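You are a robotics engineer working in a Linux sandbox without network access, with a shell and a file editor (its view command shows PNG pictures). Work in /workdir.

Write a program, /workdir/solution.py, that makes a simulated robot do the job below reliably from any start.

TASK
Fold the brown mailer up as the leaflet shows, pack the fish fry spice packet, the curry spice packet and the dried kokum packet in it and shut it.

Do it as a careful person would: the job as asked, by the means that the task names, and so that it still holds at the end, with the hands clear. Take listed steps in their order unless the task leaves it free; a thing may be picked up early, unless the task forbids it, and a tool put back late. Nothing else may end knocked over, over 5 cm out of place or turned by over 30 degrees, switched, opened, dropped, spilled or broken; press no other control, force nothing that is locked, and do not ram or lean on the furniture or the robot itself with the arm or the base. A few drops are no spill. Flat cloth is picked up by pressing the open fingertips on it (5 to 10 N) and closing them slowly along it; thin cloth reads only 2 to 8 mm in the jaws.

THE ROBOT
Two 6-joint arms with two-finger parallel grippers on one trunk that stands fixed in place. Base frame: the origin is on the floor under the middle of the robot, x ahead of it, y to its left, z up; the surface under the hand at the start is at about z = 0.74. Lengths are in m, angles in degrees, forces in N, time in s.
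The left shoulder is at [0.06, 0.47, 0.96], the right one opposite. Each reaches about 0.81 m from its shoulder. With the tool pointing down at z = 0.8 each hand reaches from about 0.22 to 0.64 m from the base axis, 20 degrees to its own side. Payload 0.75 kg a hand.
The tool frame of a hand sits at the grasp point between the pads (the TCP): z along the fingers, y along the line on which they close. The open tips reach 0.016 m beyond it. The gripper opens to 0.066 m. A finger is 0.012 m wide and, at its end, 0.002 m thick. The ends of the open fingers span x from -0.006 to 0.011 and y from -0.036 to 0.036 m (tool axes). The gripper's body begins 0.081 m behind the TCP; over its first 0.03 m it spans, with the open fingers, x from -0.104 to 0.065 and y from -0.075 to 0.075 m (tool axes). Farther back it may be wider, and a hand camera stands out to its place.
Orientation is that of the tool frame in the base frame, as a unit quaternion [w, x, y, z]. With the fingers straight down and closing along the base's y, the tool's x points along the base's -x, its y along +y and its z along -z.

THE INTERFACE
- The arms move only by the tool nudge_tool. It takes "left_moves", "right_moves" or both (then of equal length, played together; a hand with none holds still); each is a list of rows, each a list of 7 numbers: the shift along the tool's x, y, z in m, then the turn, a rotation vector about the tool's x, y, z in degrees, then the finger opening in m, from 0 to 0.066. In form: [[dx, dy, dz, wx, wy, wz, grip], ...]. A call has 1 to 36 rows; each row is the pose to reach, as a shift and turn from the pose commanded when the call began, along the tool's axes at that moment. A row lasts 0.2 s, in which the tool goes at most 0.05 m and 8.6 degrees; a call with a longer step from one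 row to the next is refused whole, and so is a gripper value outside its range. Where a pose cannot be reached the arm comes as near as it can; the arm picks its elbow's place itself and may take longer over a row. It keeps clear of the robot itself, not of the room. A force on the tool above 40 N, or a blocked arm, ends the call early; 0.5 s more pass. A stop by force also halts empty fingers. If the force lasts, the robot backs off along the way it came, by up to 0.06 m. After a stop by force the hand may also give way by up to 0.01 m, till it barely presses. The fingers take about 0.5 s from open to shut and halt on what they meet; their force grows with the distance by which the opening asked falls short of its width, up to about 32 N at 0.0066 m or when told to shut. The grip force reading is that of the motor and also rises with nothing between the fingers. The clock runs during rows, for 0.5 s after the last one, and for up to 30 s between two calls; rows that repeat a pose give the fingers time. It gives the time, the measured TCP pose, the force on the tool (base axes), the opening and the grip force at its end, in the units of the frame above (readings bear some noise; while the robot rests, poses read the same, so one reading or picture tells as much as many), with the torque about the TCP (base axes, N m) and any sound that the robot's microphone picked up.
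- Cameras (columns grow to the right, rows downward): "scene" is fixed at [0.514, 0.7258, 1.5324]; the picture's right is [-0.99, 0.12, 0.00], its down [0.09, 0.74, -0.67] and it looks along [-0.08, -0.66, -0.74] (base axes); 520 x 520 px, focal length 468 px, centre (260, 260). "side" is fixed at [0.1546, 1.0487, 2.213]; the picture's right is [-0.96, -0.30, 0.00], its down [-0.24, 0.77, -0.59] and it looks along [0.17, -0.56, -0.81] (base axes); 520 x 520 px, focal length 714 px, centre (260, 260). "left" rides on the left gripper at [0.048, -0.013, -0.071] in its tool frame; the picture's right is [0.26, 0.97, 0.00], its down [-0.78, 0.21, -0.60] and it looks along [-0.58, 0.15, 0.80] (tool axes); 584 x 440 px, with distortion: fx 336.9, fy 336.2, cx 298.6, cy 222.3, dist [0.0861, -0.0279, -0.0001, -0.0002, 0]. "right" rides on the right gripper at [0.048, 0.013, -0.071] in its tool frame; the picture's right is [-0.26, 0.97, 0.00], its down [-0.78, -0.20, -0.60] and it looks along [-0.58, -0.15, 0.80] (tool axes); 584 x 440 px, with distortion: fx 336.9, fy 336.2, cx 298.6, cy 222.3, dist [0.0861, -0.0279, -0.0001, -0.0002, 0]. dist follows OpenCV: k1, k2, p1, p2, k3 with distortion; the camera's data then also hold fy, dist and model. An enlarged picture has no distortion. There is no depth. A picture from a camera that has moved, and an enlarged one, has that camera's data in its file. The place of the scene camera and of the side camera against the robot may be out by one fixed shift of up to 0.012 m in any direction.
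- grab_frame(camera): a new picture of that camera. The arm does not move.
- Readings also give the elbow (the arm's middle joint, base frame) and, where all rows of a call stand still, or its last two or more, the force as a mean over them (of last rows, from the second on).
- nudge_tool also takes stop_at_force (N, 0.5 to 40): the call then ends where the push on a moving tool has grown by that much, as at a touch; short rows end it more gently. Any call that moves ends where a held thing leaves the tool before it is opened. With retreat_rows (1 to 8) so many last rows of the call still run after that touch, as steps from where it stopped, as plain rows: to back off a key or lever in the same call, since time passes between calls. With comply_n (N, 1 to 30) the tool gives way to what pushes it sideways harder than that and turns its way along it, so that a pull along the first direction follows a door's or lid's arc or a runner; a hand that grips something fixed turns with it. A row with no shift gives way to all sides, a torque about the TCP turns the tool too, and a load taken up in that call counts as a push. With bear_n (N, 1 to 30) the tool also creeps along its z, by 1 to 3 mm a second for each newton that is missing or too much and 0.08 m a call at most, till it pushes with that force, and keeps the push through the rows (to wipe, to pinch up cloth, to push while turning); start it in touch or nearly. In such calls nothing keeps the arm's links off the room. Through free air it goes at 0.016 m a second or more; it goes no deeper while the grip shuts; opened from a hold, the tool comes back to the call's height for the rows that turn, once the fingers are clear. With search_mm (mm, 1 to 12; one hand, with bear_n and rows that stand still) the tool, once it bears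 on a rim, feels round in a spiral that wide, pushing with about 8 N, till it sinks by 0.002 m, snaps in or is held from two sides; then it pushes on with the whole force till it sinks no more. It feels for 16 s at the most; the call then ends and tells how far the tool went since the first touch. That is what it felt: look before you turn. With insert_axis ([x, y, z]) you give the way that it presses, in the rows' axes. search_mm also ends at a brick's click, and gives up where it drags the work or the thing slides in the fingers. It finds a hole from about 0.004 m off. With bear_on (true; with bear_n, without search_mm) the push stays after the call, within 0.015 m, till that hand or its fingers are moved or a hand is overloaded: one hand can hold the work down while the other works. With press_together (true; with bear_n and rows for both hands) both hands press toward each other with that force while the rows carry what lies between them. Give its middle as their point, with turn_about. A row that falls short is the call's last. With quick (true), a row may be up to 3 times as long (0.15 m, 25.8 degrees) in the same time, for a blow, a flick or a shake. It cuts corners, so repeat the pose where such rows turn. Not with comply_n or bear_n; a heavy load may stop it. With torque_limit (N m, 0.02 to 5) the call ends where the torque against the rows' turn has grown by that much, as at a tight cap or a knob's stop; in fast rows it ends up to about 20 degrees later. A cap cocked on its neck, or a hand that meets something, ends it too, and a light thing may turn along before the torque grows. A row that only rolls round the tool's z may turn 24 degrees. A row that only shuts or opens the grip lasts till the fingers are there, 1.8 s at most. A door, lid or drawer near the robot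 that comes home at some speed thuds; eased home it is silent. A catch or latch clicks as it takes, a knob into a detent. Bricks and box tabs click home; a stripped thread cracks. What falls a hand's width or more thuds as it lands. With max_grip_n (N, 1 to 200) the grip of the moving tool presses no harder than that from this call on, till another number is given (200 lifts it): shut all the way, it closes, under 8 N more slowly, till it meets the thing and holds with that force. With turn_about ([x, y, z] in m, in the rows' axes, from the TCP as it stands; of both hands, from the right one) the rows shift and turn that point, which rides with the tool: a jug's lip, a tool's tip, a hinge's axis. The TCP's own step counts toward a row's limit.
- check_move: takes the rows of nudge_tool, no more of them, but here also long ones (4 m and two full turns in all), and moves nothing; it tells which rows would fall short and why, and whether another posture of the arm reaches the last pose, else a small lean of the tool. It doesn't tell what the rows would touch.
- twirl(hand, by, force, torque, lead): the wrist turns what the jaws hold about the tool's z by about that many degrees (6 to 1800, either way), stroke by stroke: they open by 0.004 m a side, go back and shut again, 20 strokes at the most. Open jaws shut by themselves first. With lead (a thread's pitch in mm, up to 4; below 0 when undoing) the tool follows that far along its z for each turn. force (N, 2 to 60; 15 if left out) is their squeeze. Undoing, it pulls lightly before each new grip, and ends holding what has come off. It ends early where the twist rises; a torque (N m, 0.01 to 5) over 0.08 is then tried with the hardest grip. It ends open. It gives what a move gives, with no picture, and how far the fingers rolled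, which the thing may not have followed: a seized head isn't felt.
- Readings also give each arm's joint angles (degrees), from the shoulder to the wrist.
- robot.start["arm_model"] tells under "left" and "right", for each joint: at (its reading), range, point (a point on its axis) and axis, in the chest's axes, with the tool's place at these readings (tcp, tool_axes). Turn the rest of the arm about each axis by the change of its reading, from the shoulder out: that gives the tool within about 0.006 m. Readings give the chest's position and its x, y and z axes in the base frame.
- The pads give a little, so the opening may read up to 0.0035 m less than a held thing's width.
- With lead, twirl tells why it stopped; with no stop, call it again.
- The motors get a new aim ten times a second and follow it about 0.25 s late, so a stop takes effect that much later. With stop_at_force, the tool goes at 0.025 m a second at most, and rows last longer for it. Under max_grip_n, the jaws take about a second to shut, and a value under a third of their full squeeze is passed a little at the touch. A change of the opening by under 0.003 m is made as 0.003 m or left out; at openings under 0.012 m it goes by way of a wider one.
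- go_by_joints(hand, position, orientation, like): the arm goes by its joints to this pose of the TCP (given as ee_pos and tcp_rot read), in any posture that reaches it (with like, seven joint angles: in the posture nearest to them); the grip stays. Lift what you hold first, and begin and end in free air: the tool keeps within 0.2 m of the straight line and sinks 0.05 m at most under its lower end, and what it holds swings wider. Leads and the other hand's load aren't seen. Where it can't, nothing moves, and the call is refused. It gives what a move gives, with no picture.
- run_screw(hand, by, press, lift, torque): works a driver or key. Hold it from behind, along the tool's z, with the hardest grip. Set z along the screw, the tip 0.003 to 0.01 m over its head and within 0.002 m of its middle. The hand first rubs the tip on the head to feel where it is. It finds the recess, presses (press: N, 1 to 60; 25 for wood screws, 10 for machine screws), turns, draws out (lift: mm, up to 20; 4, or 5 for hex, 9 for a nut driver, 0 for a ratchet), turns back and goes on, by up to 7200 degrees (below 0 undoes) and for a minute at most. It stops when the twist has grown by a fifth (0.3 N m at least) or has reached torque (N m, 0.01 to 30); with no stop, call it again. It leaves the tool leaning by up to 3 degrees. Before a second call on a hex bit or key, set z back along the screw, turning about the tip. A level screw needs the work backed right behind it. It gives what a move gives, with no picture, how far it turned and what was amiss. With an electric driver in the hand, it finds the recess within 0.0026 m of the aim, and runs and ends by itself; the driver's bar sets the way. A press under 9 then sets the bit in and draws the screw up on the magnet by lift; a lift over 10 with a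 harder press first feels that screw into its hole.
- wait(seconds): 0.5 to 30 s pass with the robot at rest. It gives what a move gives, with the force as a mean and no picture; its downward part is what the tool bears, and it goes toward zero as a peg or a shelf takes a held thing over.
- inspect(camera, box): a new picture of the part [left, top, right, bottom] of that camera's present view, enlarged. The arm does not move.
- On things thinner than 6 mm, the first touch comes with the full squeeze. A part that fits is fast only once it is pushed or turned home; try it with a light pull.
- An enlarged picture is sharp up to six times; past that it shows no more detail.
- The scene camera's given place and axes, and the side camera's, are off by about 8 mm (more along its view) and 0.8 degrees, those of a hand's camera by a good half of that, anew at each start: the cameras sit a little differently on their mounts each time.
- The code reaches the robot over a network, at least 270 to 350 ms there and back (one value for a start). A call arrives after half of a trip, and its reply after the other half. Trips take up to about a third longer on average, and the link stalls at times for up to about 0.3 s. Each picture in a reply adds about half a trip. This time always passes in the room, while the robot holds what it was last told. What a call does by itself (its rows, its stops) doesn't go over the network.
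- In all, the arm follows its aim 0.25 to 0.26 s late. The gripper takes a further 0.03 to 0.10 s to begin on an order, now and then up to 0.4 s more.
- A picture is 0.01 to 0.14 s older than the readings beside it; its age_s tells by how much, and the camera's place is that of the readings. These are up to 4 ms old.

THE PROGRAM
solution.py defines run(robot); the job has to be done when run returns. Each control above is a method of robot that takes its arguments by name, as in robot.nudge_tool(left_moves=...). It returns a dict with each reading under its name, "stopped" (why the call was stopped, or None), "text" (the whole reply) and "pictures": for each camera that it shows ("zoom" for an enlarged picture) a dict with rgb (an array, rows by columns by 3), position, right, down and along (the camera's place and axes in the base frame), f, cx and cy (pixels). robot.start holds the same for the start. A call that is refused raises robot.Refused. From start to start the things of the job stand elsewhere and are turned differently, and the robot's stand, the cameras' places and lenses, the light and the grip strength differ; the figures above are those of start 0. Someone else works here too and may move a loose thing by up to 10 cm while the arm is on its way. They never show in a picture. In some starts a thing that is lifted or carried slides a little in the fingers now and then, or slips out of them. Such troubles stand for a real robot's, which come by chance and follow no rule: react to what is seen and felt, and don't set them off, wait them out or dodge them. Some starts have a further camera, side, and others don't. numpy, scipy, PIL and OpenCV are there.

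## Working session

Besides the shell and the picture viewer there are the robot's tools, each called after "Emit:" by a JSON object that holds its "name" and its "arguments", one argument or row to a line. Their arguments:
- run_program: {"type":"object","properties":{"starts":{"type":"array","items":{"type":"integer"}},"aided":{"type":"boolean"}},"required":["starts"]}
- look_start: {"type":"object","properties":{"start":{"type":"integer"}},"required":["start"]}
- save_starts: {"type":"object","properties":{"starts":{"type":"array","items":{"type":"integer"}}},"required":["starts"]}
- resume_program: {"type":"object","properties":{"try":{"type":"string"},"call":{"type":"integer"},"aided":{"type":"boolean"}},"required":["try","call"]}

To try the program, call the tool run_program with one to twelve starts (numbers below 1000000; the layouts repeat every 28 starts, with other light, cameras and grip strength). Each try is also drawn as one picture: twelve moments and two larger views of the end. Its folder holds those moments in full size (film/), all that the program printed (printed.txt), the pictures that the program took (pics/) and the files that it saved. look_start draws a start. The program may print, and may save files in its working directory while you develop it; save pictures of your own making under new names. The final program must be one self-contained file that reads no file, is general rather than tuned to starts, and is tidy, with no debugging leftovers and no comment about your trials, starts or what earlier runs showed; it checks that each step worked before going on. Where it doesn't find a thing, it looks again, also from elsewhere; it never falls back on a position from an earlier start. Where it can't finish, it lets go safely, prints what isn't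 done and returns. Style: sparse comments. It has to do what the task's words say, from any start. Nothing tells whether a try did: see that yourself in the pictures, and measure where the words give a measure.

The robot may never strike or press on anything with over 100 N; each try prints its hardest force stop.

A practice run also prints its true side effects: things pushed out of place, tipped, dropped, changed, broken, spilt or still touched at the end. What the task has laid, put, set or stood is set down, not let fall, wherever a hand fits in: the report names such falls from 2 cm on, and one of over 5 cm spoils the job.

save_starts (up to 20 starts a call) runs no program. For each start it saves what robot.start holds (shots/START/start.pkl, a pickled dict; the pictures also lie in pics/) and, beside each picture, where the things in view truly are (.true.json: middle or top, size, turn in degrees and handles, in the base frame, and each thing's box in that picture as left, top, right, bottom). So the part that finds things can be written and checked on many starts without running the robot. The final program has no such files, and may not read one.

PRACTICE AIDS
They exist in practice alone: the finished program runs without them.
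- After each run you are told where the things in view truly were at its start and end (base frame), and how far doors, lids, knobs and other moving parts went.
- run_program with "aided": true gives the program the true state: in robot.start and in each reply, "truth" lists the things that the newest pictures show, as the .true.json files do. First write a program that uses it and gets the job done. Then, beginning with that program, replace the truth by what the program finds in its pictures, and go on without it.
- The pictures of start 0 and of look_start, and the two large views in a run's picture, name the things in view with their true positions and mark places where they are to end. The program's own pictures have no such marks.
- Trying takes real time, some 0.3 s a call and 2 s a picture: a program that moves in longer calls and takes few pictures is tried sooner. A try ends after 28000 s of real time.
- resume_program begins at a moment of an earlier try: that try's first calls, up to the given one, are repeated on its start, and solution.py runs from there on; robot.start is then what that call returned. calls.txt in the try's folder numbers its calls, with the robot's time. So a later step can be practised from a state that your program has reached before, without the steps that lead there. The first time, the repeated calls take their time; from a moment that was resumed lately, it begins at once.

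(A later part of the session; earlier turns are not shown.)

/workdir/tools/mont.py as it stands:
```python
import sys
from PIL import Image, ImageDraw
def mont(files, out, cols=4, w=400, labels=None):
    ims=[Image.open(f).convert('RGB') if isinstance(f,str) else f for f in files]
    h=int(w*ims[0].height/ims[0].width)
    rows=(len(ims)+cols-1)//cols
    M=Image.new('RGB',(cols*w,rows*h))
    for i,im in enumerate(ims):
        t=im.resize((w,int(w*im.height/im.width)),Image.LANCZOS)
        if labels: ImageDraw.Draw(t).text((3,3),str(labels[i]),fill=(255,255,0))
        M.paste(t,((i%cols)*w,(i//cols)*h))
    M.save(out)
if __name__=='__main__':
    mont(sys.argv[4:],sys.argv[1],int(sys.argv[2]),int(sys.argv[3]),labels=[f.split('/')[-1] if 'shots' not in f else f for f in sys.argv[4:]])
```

View /workdir/view/m1.png

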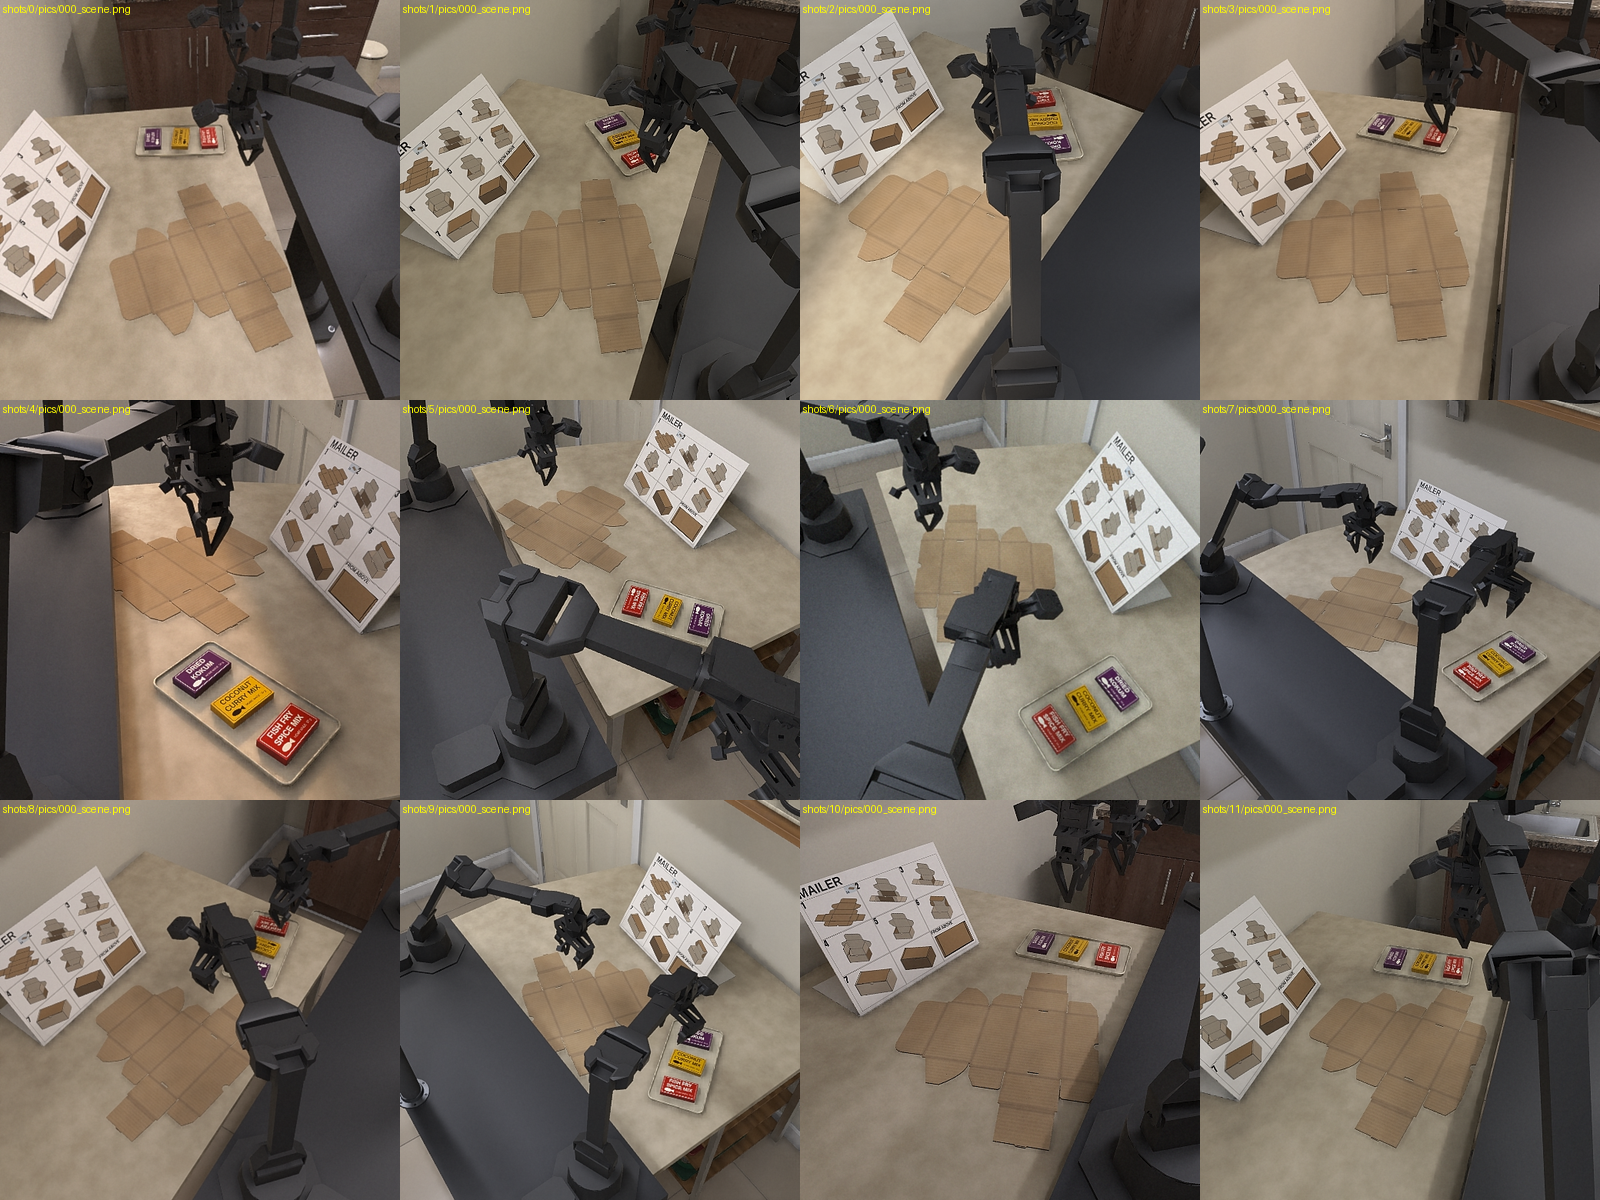

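```bash
cd /workdir; python3 - <<'E'
import json,glob,pickle,numpy as np
from collections import defaultdict
A=defaultdict(list)
for s in range(28):
    T={}
    for f in glob.glob(f'shots/{s}/pics/*.true.json'):
        for t in json.load(open(f))['things']: T[t['name']]=t
    m=T['brown mailer']; c=np.array(m['centre'])
    ax=np.array(T['brown mailer front wall']['axis']) if 'brown mailer front wall' in T else None
    if 'brown mailer right inner wall' not in T or 'brown mailer left outer wall' not in T: print(s,list(T)); continue
    d=np.array(T['brown mailer left outer wall']['centre'])-np.array(T['brown mailer right inner wall']['centre']); d/=np.linalg.norm(d)
    R=np.array([[d[1],-d[0],0],[d[0],d[1],0],[0,0,1]])
    for n,t in T.items():
        if 'mailer' in n:
            r={}
            for k in ('centre','pivot','top'):
                if k in t: r[k]=R@(np.array(t[k])-c)
            if 'handles' in t: r['h']=R@(np.array(t['handles'][0])-c)
            if 'axis' in t: r['axis']=R@np.array(t['axis'])
            if 'shut_open' in t: r['so']=np.array(t['shut_open'])
            A[n].append(r)
    print(s,[k for k in pickle.load(open(f'shots/{s}/start.pkl','rb'))['pictures']])
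np.set_printoptions(precision=4,suppress=True)
for n,L in A.items():
    print(n,len(L),{k:np.mean([r[k] for r in L],0) for k in L[0]})
E
cat > solution.py <<'E'
def run(robot):
    print(dir(robot))
    r=robot.inspect(camera='scene',box=[0,60,200,260])
    r=robot.inspect(camera='scene',box=[0,100,130,230])
    r=robot.inspect(camera='scene',box=[100,70,230,200])
    r=robot.inspect(camera='scene',box=[0,180,130,310])
    r=robot.inspect(camera='scene',box=[90,140,220,270])
    r=robot.inspect(camera='scene',box=[110,200,410,500])
    print(r['text'])
    print(robot.start.get('truth'))
E
```

```text
0 ['scene', 'right', 'left', 'side']
1 ['scene', 'right', 'left', 'side']
2 ['brown mailer', 'fish fry spice packet', 'brown mailer inside', 'curry spice packet', 'dried kokum packet', 'narrow parcel tray', 'brown mailer right outer wall', 'brown mailer right front ear', 'brown mailer right wall top', 'brown mailer right back ear', 'brown mailer right inner wall', 'brown mailer front wall', 'brown mailer back wall', 'brown mailer right lid wing', 'brown mailer lid', 'brown mailer left front ear']
3 ['scene', 'right', 'left', 'side']
4 ['brown mailer', 'fish fry spice packet', 'brown mailer inside', 'curry spice packet', 'dried kokum packet', 'brown mailer right outer wall', 'brown mailer right front ear', 'brown mailer right wall top', 'brown mailer right back ear', 'brown mailer front wall', 'brown mailer right inner wall', 'narrow parcel tray', 'brown mailer back wall', 'brown mailer right lid wing', 'brown mailer lid', 'brown mailer left front ear']
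5 ['scene', 'right', 'left', 'side']
6 ['brown mailer', 'fish fry spice packet', 'brown mailer inside', 'curry spice packet', 'dried kokum packet', 'brown mailer right inner wall', 'brown mailer right outer wall', 'brown mailer right front ear', 'brown mailer right wall top', 'narrow parcel tray', 'brown mailer right back ear', 'brown mailer front wall', 'brown mailer back wall', 'brown mailer right lid wing', 'brown mailer lid', 'brown mailer left front ear']
7 ['brown mailer', 'fish fry spice packet', 'brown mailer inside', 'curry spice packet', 'dried kokum packet', 'brown mailer right outer wall', 'brown mailer right front ear', 'brown mailer front wall', 'narrow parcel tray', 'brown mailer right wall top', 'brown mailer right back ear', 'brown mailer back wall', 'brown mailer right inner wall', 'brown mailer right lid wing', 'brown mailer lid', 'brown mailer left front ear']
8 ['brown mailer', 'fish fry spice packet', 'brown mailer inside', 'curry spice packet', 'dried kokum packet', 'narrow parcel tray', 'brown mailer right outer wall', 'brown mailer right front ear', 'brown mailer right inner wall', 'brown mailer right wall top', 'brown mailer right back ear', 'brown mailer front wall', 'brown mailer back wall', 'brown mailer right lid wing', 'brown mailer lid', 'brown mailer left front ear']
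9 ['brown mailer', 'fish fry spice packet', 'brown mailer inside', 'curry spice packet', 'dried kokum packet', 'brown mailer back wall', 'brown mailer front wall', 'brown mailer right back ear', 'brown mailer right outer wall', 'narrow parcel tray', 'brown mailer left back ear', 'brown mailer lid', 'brown mailer left outer wall', 'brown mailer right front ear', 'brown mailer right wall top', 'brown mailer left front ear']
10 ['scene', 'right', 'left', 'side']
11 ['scene', 'right', 'left', 'side']
12 ['brown mailer', 'fish fry spice packet', 'brown mailer inside', 'curry spice packet', 'dried kokum packet', 'brown mailer back wall', 'narrow parcel tray', 'brown mailer front wall', 'brown mailer right back ear', 'brown mailer right outer wall', 'brown mailer left back ear', 'brown mailer lid', 'brown mailer left outer wall', 'brown mailer right front ear', 'brown mailer right wall top', 'brown mailer left front ear']
13 ['brown mailer', 'fish fry spice packet', 'brown mailer inside', 'curry spice packet', 'dried kokum packet', 'brown mailer back wall', 'brown mailer lid', 'brown mailer left back ear', 'brown mailer right back ear', 'narrow parcel tray', 'brown mailer left lid wing', 'brown mailer right lid wing', 'brown mailer left outer wall', 'brown mailer right outer wall', 'brown mailer front wall', 'brown mailer tuck flap']
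14 ['brown mailer', 'fish fry spice packet', 'brown mailer inside', 'curry spice packet', 'dried kokum packet', 'brown mailer back wall', 'brown mailer front wall', 'brown mailer left back ear', 'brown mailer left outer wall', 'brown mailer right back ear', 'brown mailer lid', 'brown mailer right outer wall', 'brown mailer left front ear', 'brown mailer right front ear', 'brown mailer left wall top', 'brown mailer left lid wing']
15 ['brown mailer', 'fish fry spice packet', 'brown mailer inside', 'curry spice packet', 'dried kokum packet', 'brown mailer right outer wall', 'brown mailer right front ear', 'brown mailer right wall top', 'brown mailer right back ear', 'brown mailer front wall', 'brown mailer back wall', 'brown mailer right inner wall', 'narrow parcel tray', 'brown mailer right lid wing', 'brown mailer lid', 'brown mailer left front ear']
16 ['brown mailer', 'fish fry spice packet', 'brown mailer inside', 'curry spice packet', 'dried kokum packet', 'brown mailer right back ear', 'brown mailer back wall', 'brown mailer right lid wing', 'brown mailer lid', 'brown mailer right outer wall', 'brown mailer right wall top', 'brown mailer right inner wall', 'brown mailer tuck flap', 'brown mailer right front ear', 'brown mailer front wall', 'brown mailer left back ear']
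17 ['brown mailer', 'fish fry spice packet', 'brown mailer inside', 'curry spice packet', 'dried kokum packet', 'brown mailer back wall', 'brown mailer right back ear', 'brown mailer lid', 'brown mailer right outer wall', 'brown mailer right lid wing', 'brown mailer front wall', 'brown mailer left back ear', 'brown mailer right wall top', 'brown mailer right front ear', 'brown mailer left outer wall', 'brown mailer left lid wing']
18 ['scene', 'right', 'left', 'side']
19 ['brown mailer', 'fish fry spice packet', 'brown mailer inside', 'curry spice packet', 'dried kokum packet', 'brown mailer right back ear', 'brown mailer right outer wall', 'brown mailer back wall', 'brown mailer right lid wing', 'brown mailer right wall top', 'narrow parcel tray', 'brown mailer lid', 'brown mailer right inner wall', 'brown mailer right front ear', 'brown mailer front wall', 'brown mailer tuck flap']
20 ['scene', 'right', 'left', 'side']
21 ['scene', 'right', 'left', 'side']
22 ['brown mailer', 'fish fry spice packet', 'brown mailer inside', 'curry spice packet', 'dried kokum packet', 'brown mailer back wall', 'brown mailer front wall', 'brown mailer right back ear', 'brown mailer left back ear', 'brown mailer lid', 'brown mailer right outer wall', 'brown mailer left outer wall', 'brown mailer right front ear', 'brown mailer left front ear', 'brown mailer right lid wing', 'brown mailer right wall top']
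23 ['scene', 'right', 'left', 'side']
24 ['scene', 'right', 'left', 'side']
25 ['scene', 'right', 'left', 'side']
26 ['brown mailer', 'fish fry spice packet', 'brown mailer inside', 'curry spice packet', 'dried kokum packet', 'brown mailer right outer wall', 'brown mailer right back ear', 'narrow parcel tray', 'brown mailer right wall top', 'brown mailer back wall', 'brown mailer right inner wall', 'brown mailer right front ear', 'brown mailer right lid wing', 'brown mailer front wall', 'brown mailer lid', 'brown mailer left back ear']
27 ['brown mailer', 'fish fry spice packet', 'brown mailer inside', 'curry spice packet', 'dried kokum packet', 'brown mailer back wall', 'brown mailer right back ear', 'brown mailer lid', 'brown mailer right lid wing', 'brown mailer right outer wall', 'brown mailer right wall top', 'brown mailer left back ear', 'brown mailer tuck flap', 'brown mailer front wall', 'brown mailer right front ear', 'brown mailer right inner wall']
brown mailer 12 {'centre': array([0., 0., 0.])}
brown mailer inside 12 {'top': array([ 0.0038, -0.0001,  0.002 ])}
brown mailer right front ear 12 {'centre': array([-0.0867, -0.1228,  0.    ]), 'pivot': array([-0.0889, -0.1   ,  0.    ]), 'h': array([-0.0829, -0.1394,  0.    ]), 'axis': array([-1.0001,  0.0016,  0.    ]), 'so': array([90.,  0.])}
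brown mailer right outer wall 12 {'centre': array([ 0.  , -0.14,  0.  ]), 'pivot': array([-0.0002, -0.1033,  0.    ]), 'axis': array([-1.0001,  0.0016,  0.    ]), 'so': array([90.,  0.])}
brown mailer front wall 12 {'centre': array([-0.088 ,  0.0001,  0.    ]), 'pivot': array([-0.0518, -0.0001,  0.    ]), 'axis': array([0.0016, 1.0001, 0.    ]), 'so': array([90.,  0.])}
brown mailer right wall top 12 {'centre': array([-0.0002, -0.18  ,  0.    ]), 'pivot': array([-0.0001, -0.1764,  0.    ]), 'axis': array([-1.0001,  0.0016,  0.    ]), 'so': array([90.,  0.])}
brown mailer right inner wall 12 {'centre': array([-0.0001, -0.219 ,  0.    ]), 'pivot': array([-0.0002, -0.1833,  0.    ]), 'h': array([ 0.    , -0.2474,  0.    ]), 'axis': array([-1.0001,  0.0016,  0.    ]), 'so': array([90.,  0.])}
brown mailer right back ear 12 {'centre': array([ 0.0864, -0.1229,  0.    ]), 'pivot': array([ 0.0886, -0.1   ,  0.    ]), 'h': array([ 0.0827, -0.1396,  0.    ]), 'axis': array([-1.0001,  0.0016,  0.    ]), 'so': array([90.,  0.])}
brown mailer back wall 12 {'centre': array([0.0879, 0.0001, 0.    ]), 'pivot': array([ 0.0513, -0.0001,  0.    ]), 'axis': array([-0.0016, -1.0001,  0.    ]), 'so': array([90.,  0.])}
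brown mailer left front ear 11 {'centre': array([-0.0867,  0.1226,  0.    ]), 'pivot': array([-0.089 ,  0.0997,  0.    ]), 'h': array([-0.083 ,  0.1394,  0.    ]), 'axis': array([ 1.0001, -0.0014,  0.    ]), 'so': array([90.,  0.])}
brown mailer left outer wall 12 {'centre': array([-0.0001,  0.1398,  0.    ]), 'pivot': array([-0.0003,  0.1032,  0.    ]), 'axis': array([ 1.0001, -0.0016,  0.    ]), 'so': array([90.,  0.])}
brown mailer right lid wing 2 {'centre': array([ 0.1726, -0.1187,  0.    ]), 'pivot': array([ 0.1721, -0.0924,  0.    ]), 'h': array([ 0.1815, -0.1486,  0.    ]), 'axis': array([-0.9995,  0.0029,  0.    ]), 'so': array([90.,  0.])}
brown mailer lid 2 {'centre': array([ 0.1746, -0.0002,  0.    ]), 'pivot': array([ 0.1251, -0.0002,  0.    ]), 'axis': array([-0.0017, -1.0005,  0.    ]), 'so': array([90.,  0.])}
brown mailer left wall top 5 {'centre': array([-0.0001,  0.1799,  0.    ]), 'pivot': array([-0.0003,  0.1762,  0.    ]), 'axis': array([ 0.9989, -0.001 ,  0.    ]), 'so': array([90.,  0.])}
brown mailer left back ear 8 {'centre': array([0.0864, 0.1228, 0.    ]), 'pivot': array([0.0886, 0.0999, 0.    ]), 'h': array([0.0827, 0.1394, 0.    ]), 'axis': array([ 1.    , -0.0005,  0.    ]), 'so': array([90.,  0.])}
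```

Emit:
{"name": "run_program", "arguments": {
  "starts": [10],
  "aided": true
}}

```text
start 10: the program ran to its end; ended at 3 s after 6 calls; force stops 0; side effects: none; picture: runs/003_start10/film.png
truly, at the start (base frame, m): brown mailer middle [0.337, 0.225, 0.741], turned -73.0 degrees; fish fry spice packet middle [0.3, -0.165, 0.752], turned -81.0 degrees; brown mailer inside top [0.341, 0.226, 0.743], turned -73.0 degrees; curry spice packet middle [0.395, -0.155, 0.752], turned -88.0 degrees; dried kokum packet middle [0.489, -0.146, 0.752], turned -82.0 degrees; brown mailer front wall middle [0.253, 0.199, 0.741], turned to -0.0 degrees (shut 90.0, open 0.0); narrow parcel tray middle [0.395, -0.155, 0.745], turned -84.0 degrees; brown mailer right front ear middle [0.29, 0.082, 0.741], turned to -0.0 degrees (shut 90.0, open 0.0); brown mailer right inner wall middle [0.401, 0.015, 0.741], turned to 0.0 degrees (shut 90.0, open 0.0); brown mailer right outer wall middle [0.378, 0.091, 0.741], turned to -0.0 degrees (shut 90.0, open 0.0); brown mailer right wall top middle [0.39, 0.053, 0.741], turned to 0.0 degrees (shut 90.0, open 0.0); brown mailer back wall middle [0.422, 0.25, 0.741], turned to -0.0 degrees (shut 90.0, open 0.0); brown mailer right back ear middle [0.456, 0.132, 0.741], turned to 0.0 degrees (shut 90.0, open 0.0); brown mailer left front ear middle [0.219, 0.317, 0.741], turned to -0.0 degrees (shut 90.0, open 0.0); brown mailer left outer wall middle [0.296, 0.358, 0.741], turned to -0.0 degrees (shut 90.0, open 0.0); brown mailer left back ear middle [0.384, 0.367, 0.741], turned to 0.0 degrees (shut 90.0, open 0.0)
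truly, at the end (base frame, m): brown mailer middle [0.337, 0.225, 0.741], turned -73.0 degrees; fish fry spice packet middle [0.3, -0.165, 0.752], turned -81.0 degrees; brown mailer inside top [0.341, 0.226, 0.743], turned -73.0 degrees; curry spice packet middle [0.395, -0.155, 0.752], turned -88.0 degrees; dried kokum packet middle [0.489, -0.146, 0.752], turned -82.0 degrees; brown mailer front wall middle [0.253, 0.199, 0.741], turned to -0.0 degrees (shut 90.0, open 0.0); narrow parcel tray middle [0.395, -0.155, 0.745], turned -84.0 degrees; brown mailer right front ear middle [0.29, 0.082, 0.741], turned to -0.0 degrees (shut 90.0, open 0.0); brown mailer right inner wall middle [0.401, 0.015, 0.741], turned to 0.0 degrees (shut 90.0, open 0.0); brown mailer right outer wall middle [0.378, 0.091, 0.741], turned to -0.0 degrees (shut 90.0, open 0.0); brown mailer right wall top middle [0.39, 0.053, 0.741], turned to 0.0 degrees (shut 90.0, open 0.0); brown mailer back wall middle [0.422, 0.25, 0.741], turned to -0.0 degrees (shut 90.0, open 0.0); brown mailer right back ear middle [0.456, 0.132, 0.741], turned to 0.0 degrees (shut 90.0, open 0.0); brown mailer left front ear middle [0.219, 0.317, 0.741], turned to -0.0 degrees (shut 90.0, open 0.0); brown mailer left outer wall middle [0.296, 0.358, 0.741], turned to -0.0 degrees (shut 90.0, open 0.0); brown mailer left back ear middle [0.384, 0.367, 0.741], turned to 0.0 degrees (shut 90.0, open 0.0)
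truly, parts that move: brown mailer front wall turns from 90 (shut) to 0 (open) degrees: -0 at the start, -0 to -0 on the way, -0 at the end; brown mailer right front ear turns from 90 (shut) to 0 (open) degrees: -0 at the start, -0 to -0 on the way, -0 at the end; brown mailer right inner wall turns from 90 (shut) to 0 (open) degrees: 0 at the start, 0 to 0 on the way, 0 at the end; brown mailer right outer wall turns from 90 (shut) to 0 (open) degrees: -0 at the start, -0 to -0 on the way, -0 at the end; brown mailer right wall top turns from 90 (shut) to 0 (open) degrees: 0 at the start, 0 to 0 on the way, 0 at the end; brown mailer back wall turns from 90 (shut) to 0 (open) degrees: -0 at the start, -0 to -0 on the way, -0 at the end; brown mailer right back ear turns from 90 (shut) to 0 (open) degrees: 0 at the start, 0 to 0 on the way, 0 at the end; brown mailer left front ear turns from 90 (shut) to 0 (open) degrees: -0 at the start, -0 to -0 on the way, -0 at the end
et', 'centre': [0.395, -0.155, 0.752], 'size': [0.1, 0.056, 0.016], 'yaw': -88.0, 'tilt': 0, 'foot_top_z': [0.744, 0.76]}, {'name': 'dried kokum packet', 'centre': [0.489, -0.146, 0.752], 'size': [0.1, 0.056, 0.016], 'yaw': -82.0, 'tilt': 0, 'foot_top_z': [0.744, 0.76]}, {'name': 'brown mailer front wall', 'centre': [0.253, 0.199, 0.741], 'moves': 'turns', 'axis': [-0.29, 0.96, 0.0], 'pivot': [0.288, 0.209, 0.741], 'now': -0.0, 'shut_open': [90.0, 0.0]}, {'name': 'narrow parcel tray', 'centre': [0.395, -0.155, 0.745], 'size': [0.16, 0.3, 0.011], 'yaw': -84.0, 'tilt': 0, 'foot_top_z': [0.74, 0.751]}, {'name': 'brown mailer right front ear', 'centre': [0.29, 0.082, 0.741], 'handles': [[0.299, 0.067, 0.741]], 'moves': 'turns', 'axis': [-0.96, -0.29, 0.0], 'pivot': [0.282, 0.103, 0.741], 'now': -0.0, 'shut_open':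 [90.0, 0.0]}, {'name': 'brown mailer right inner wall', 'centre': [0.401, 0.015, 0.741], 'handles': [[0.41, -0.012, 0.741]], 'moves': 'turns', 'axis': [-0.96, -0.29, 0.0], 'pivot': [0.391, 0.049, 0.741], 'now': 0.0, 'shut_open': [90.0, 0.0]}, {'name': 'brown mailer right outer wall', 'centre': [0.378, 0.091, 0.741], 'moves': 'turns', 'axis': [-0.96, -0.29, 0.0], 'pivot': [0.367, 0.126, 0.741], 'now': -0.0, 'shut_open': [90.0, 0.0]}, {'name': 'brown mailer right wall top', 'centre': [0.39, 0.053, 0.741], 'moves': 'turns', 'axis': [-0.96, -0.29, 0.0], 'pivot': [0.389, 0.056, 0.741], 'now': 0.0, 'shut_open': [90.0, 0.0]}, {'name': 'brown mailer back wall', 'centre': [0.422, 0.25, 0.741], 'moves': 'turns', 'axis': [0.29, -0.96, 0.0], 'pivot': [0.386, 0.24, 0.741], 'now': -0.0, 'shut_open': [90.0, 0.0]}, {'name': 'brown mailer right back ear', 'centre': [0.456, 0.132, 0.741], 'handles': [[0.457, 0.115, 0.741]], 'moves': 'turns', 'axis': [-0.96, -0.29, 0.0], 'pivot': [0.451, 0.155, 0.741], 'now': 0.0, 'shut_open': [90.0, 0.0]}, {'name': 'brown mailer left front ear', 'centre': [0.219, 0.317, 0.741], 'handles': [[0.217, 0.334, 0.741]], 'moves': 'turns', 'axis': [0.96, 0.29, 0.0], 'pivot': [0.223, 0.294, 0.741], 'now': -0.0, 'shut_open': [90.0, 0.0]}, {'name': 'brown mailer left outer wall', 'centre': [0.296, 0.358, 0.741], 'moves': 'turns', 'axis': [0.96, 0.29, 0.0], 'pivot': [0.307, 0.323, 0.741], 'now': -0.0, 'shut_open': [90.0, 0.0]}, {'name': 'brown mailer left back ear', 'centre': [0.384, 0.367, 0.741], 'handles': [[0.376, 0.382, 0.741]], 'moves': 'turns', 'axis': [0.96, 0.29, 0.0], 'pivot': [0.393, 0.346, 0.741], 'now': 0.0, 'shut_open': [90.0, 0.0]}]
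```

```bash
cd /workdir; ls -R runs/003_start10; cat runs/003_start10/calls.txt; head -c 1500 runs/003_start10/printed.txt; python3 tools/mont.py view/m1.png 3 520 runs/003_start10/pics/*zoom*.png
```

```text
runs/003_start10:
calls.txt
film
film.png
pics
printed.txt
solution.py

runs/003_start10/film:
00_0s.png
01_0s.png
02_0s.png
03_0s.png
04_0s.png
05_0s.png
06_3s.png
07_3s.png
08_3s.png
09_3s.png
10_3s.png
11_3s.png

runs/003_start10/pics:
000_left.json
000_left.png
000_right.json
000_right.png
000_scene.json
000_scene.png
000_side.json
000_side.png
001_zoom.json
001_zoom.png
002_zoom.json
002_zoom.png
003_zoom.json
003_zoom.png
004_zoom.json
004_zoom.png
005_zoom.json
005_zoom.png
006_zoom.json
006_zoom.png
1 0.2 s inspect
2 0.7 s inspect
3 1.1 s inspect
4 1.6 s inspect
5 2.0 s inspect
6 2.5 s inspect
['Refused', '__class__', '__delattr__', '__dict__', '__dir__', '__doc__', '__eq__', '__firstlineno__', '__format__', '__ge__', '__getattr__', '__getattribute__', '__getstate__', '__gt__', '__hash__', '__init__', '__init_subclass__', '__le__', '__lt__', '__module__', '__ne__', '__new__', '__reduce__', '__reduce_ex__', '__repr__', '__setattr__', '__sizeof__', '__static_attributes__', '__str__', '__subclasshook__', '__weakref__', '_answer', '_n', 'start']
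1.73 times; it has an f, cx and cy of its own
[{'name': 'brown mailer', 'centre': [0.337, 0.225, 0.741], 'size': [0.206, 0.103, 0.003], 'yaw': -73.0, 'tilt': 0, 'foot_top_z': [0.74, 0.743]}, {'name': 'fish fry spice packet', 'centre': [0.3, -0.165, 0.752], 'size': [0.1, 0.056, 0.016], 'yaw': -81.0, 'tilt': 0, 'foot_top_z': [0.744, 0.76]}, {'name': 'brown mailer inside', 'top': [0.341, 0.226, 0.743], 'size': [0.162, 0.076], 'yaw': -73.0}, {'name': 'curry spice packet', 'centre': [0.395, -0.155, 0.752], 'size': [0.1, 0.056, 0.016], 'yaw': -88.0, 'tilt': 0, 'foot_top_z': [0.744, 0.76]}, {'name': 'dried kokum packet', 'centre': [0.489, -0.146, 0.752], 'size': [0.1, 0.056, 0.016], 'yaw': -82.0, 'tilt': 0, 'foot_top_z': [0.744, 0.76]}, {'name': 'brown mailer front wall', 'centre': [0.253, 0.199, 0.741], 'moves': 'turns', 'axis': [-0.29, 0.96, 0.0], 'pivot': [0.288, 0.209, 0.741], 'now': -0.0, 'shut_open': [90.0, 0.0]}, {'name': 'narrow parcel tray', 'centre': [0.395, -0.155, 0.745], 'size': [0.16, 0.3, 0.011], 'yaw': -84.0, 'tilt': 0
```

View /workdir/view/m1.png

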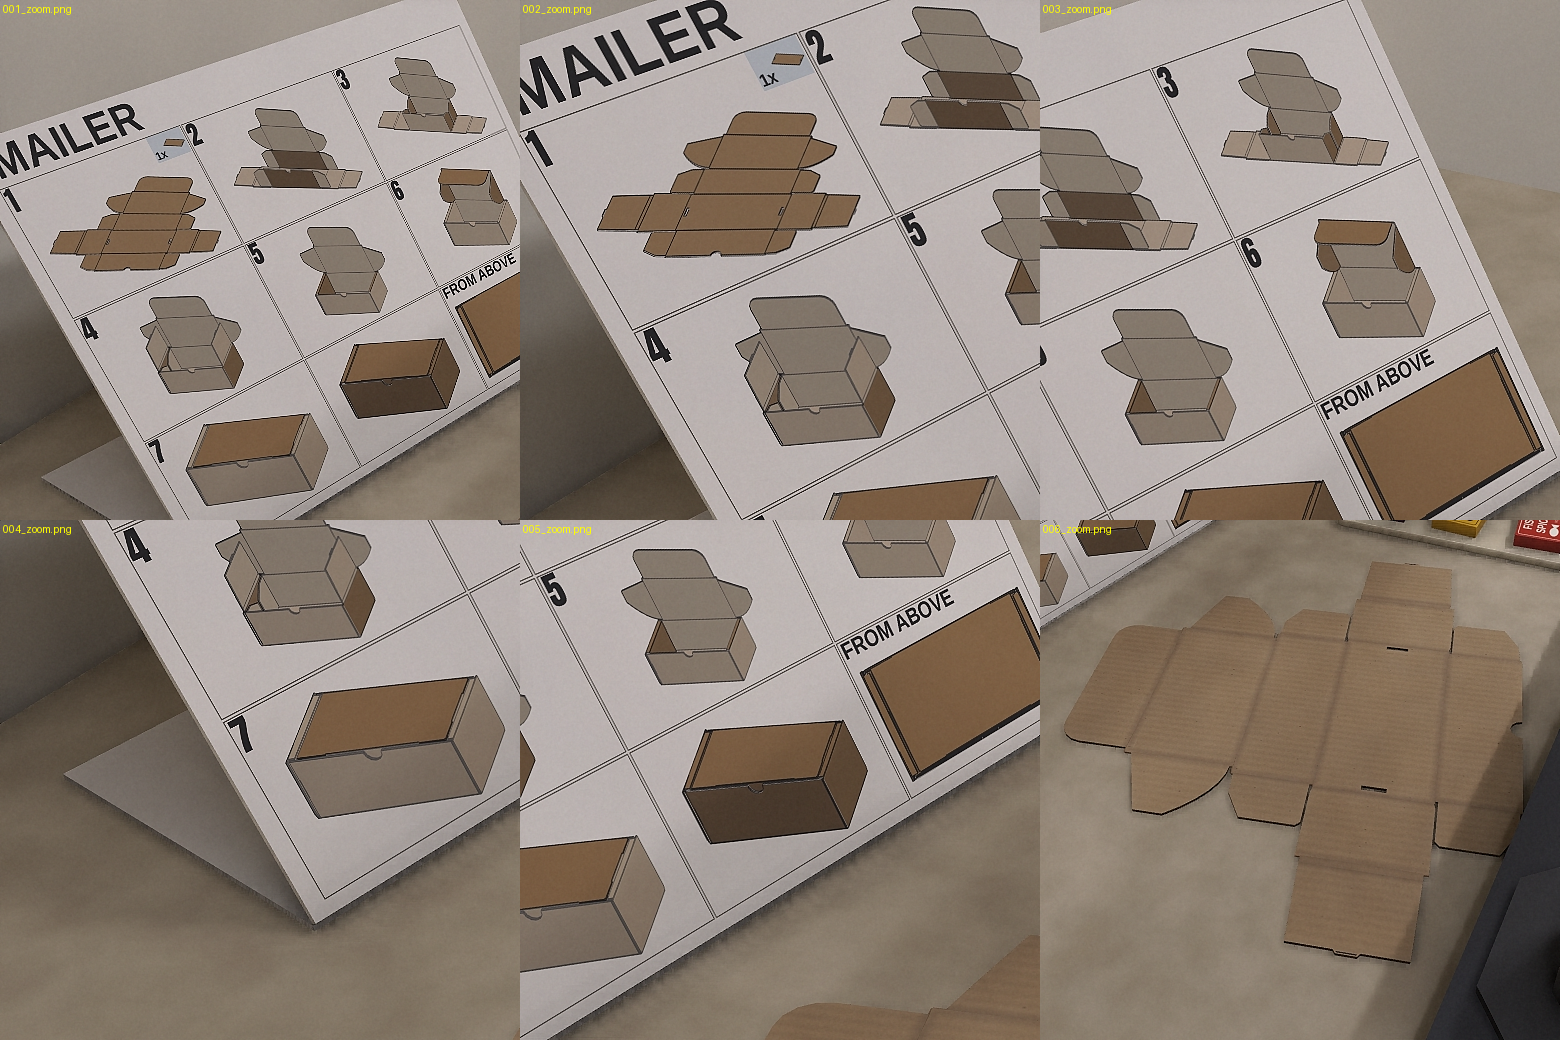

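```bash
cd /workdir; pip list 2>/dev/null | head -30; cat > tools/top.py <<'E'
import pickle,json,glob,numpy as np,cv2
from PIL import Image
import sys; sys.path.insert(0,'tools')
from mont import mont
def proj(p,P):
    d=P-np.asarray(p['position']); z=d@p['along']; x=d@p['right']/z; y=d@p['down']/z
    if 'dist' in p:
        k=p['dist']; r=x*x+y*y; s=1+k[0]*r+k[1]*r*r; x=x*s;y=y*s
    return p['f']*x+p['cx'],p.get('fy',p['f'])*y+p['cy'],z
def top(p,z=0.742,x0=-0.05,x1=0.95,y0=-0.6,y1=0.75,res=0.0025):
    xs=np.arange(x1,x0,-res); ys=np.arange(y1,y0,-res)
    X,Y=np.meshgrid(xs,ys,indexing='ij'); P=np.stack([X,Y,np.full_like(X,z)],-1)
    u,v,zz=proj(p,P)
    im=cv2.remap(p['rgb'],u.astype('f4'),v.astype('f4'),cv2.INTER_LINEAR)
    f=lambda x,y:(int((y1-y)/res),int((x1-x)/res))
    for s in (1,-1):
        cv2.circle(im,f(.06,.47*s),int(.6/res),(0,255,0),1)
        cv2.circle(im,f(.06,.47*s),int(.72/res),(255,255,0),1)
    cv2.line(im,f(0,0),f(.9,0),(0,255,255),1)
    return im
if __name__=='__main__':
    ims=[];L=[]
    for s in range(28):
        d=pickle.load(open(f'shots/{s}/start.pkl','rb'))
        L.append(f"{s} {list(d['pictures'])}")
        ims.append(Image.fromarray(top(d['pictures'].get('side',d['pictures']['scene']))))
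    mont(ims[:16],'view/m1.png',4,480,L[:16]); mont(ims[16:],'view/m2.png',4,480,L[16:])
E
python3 tools/top.py
```

```text
(no output)
```

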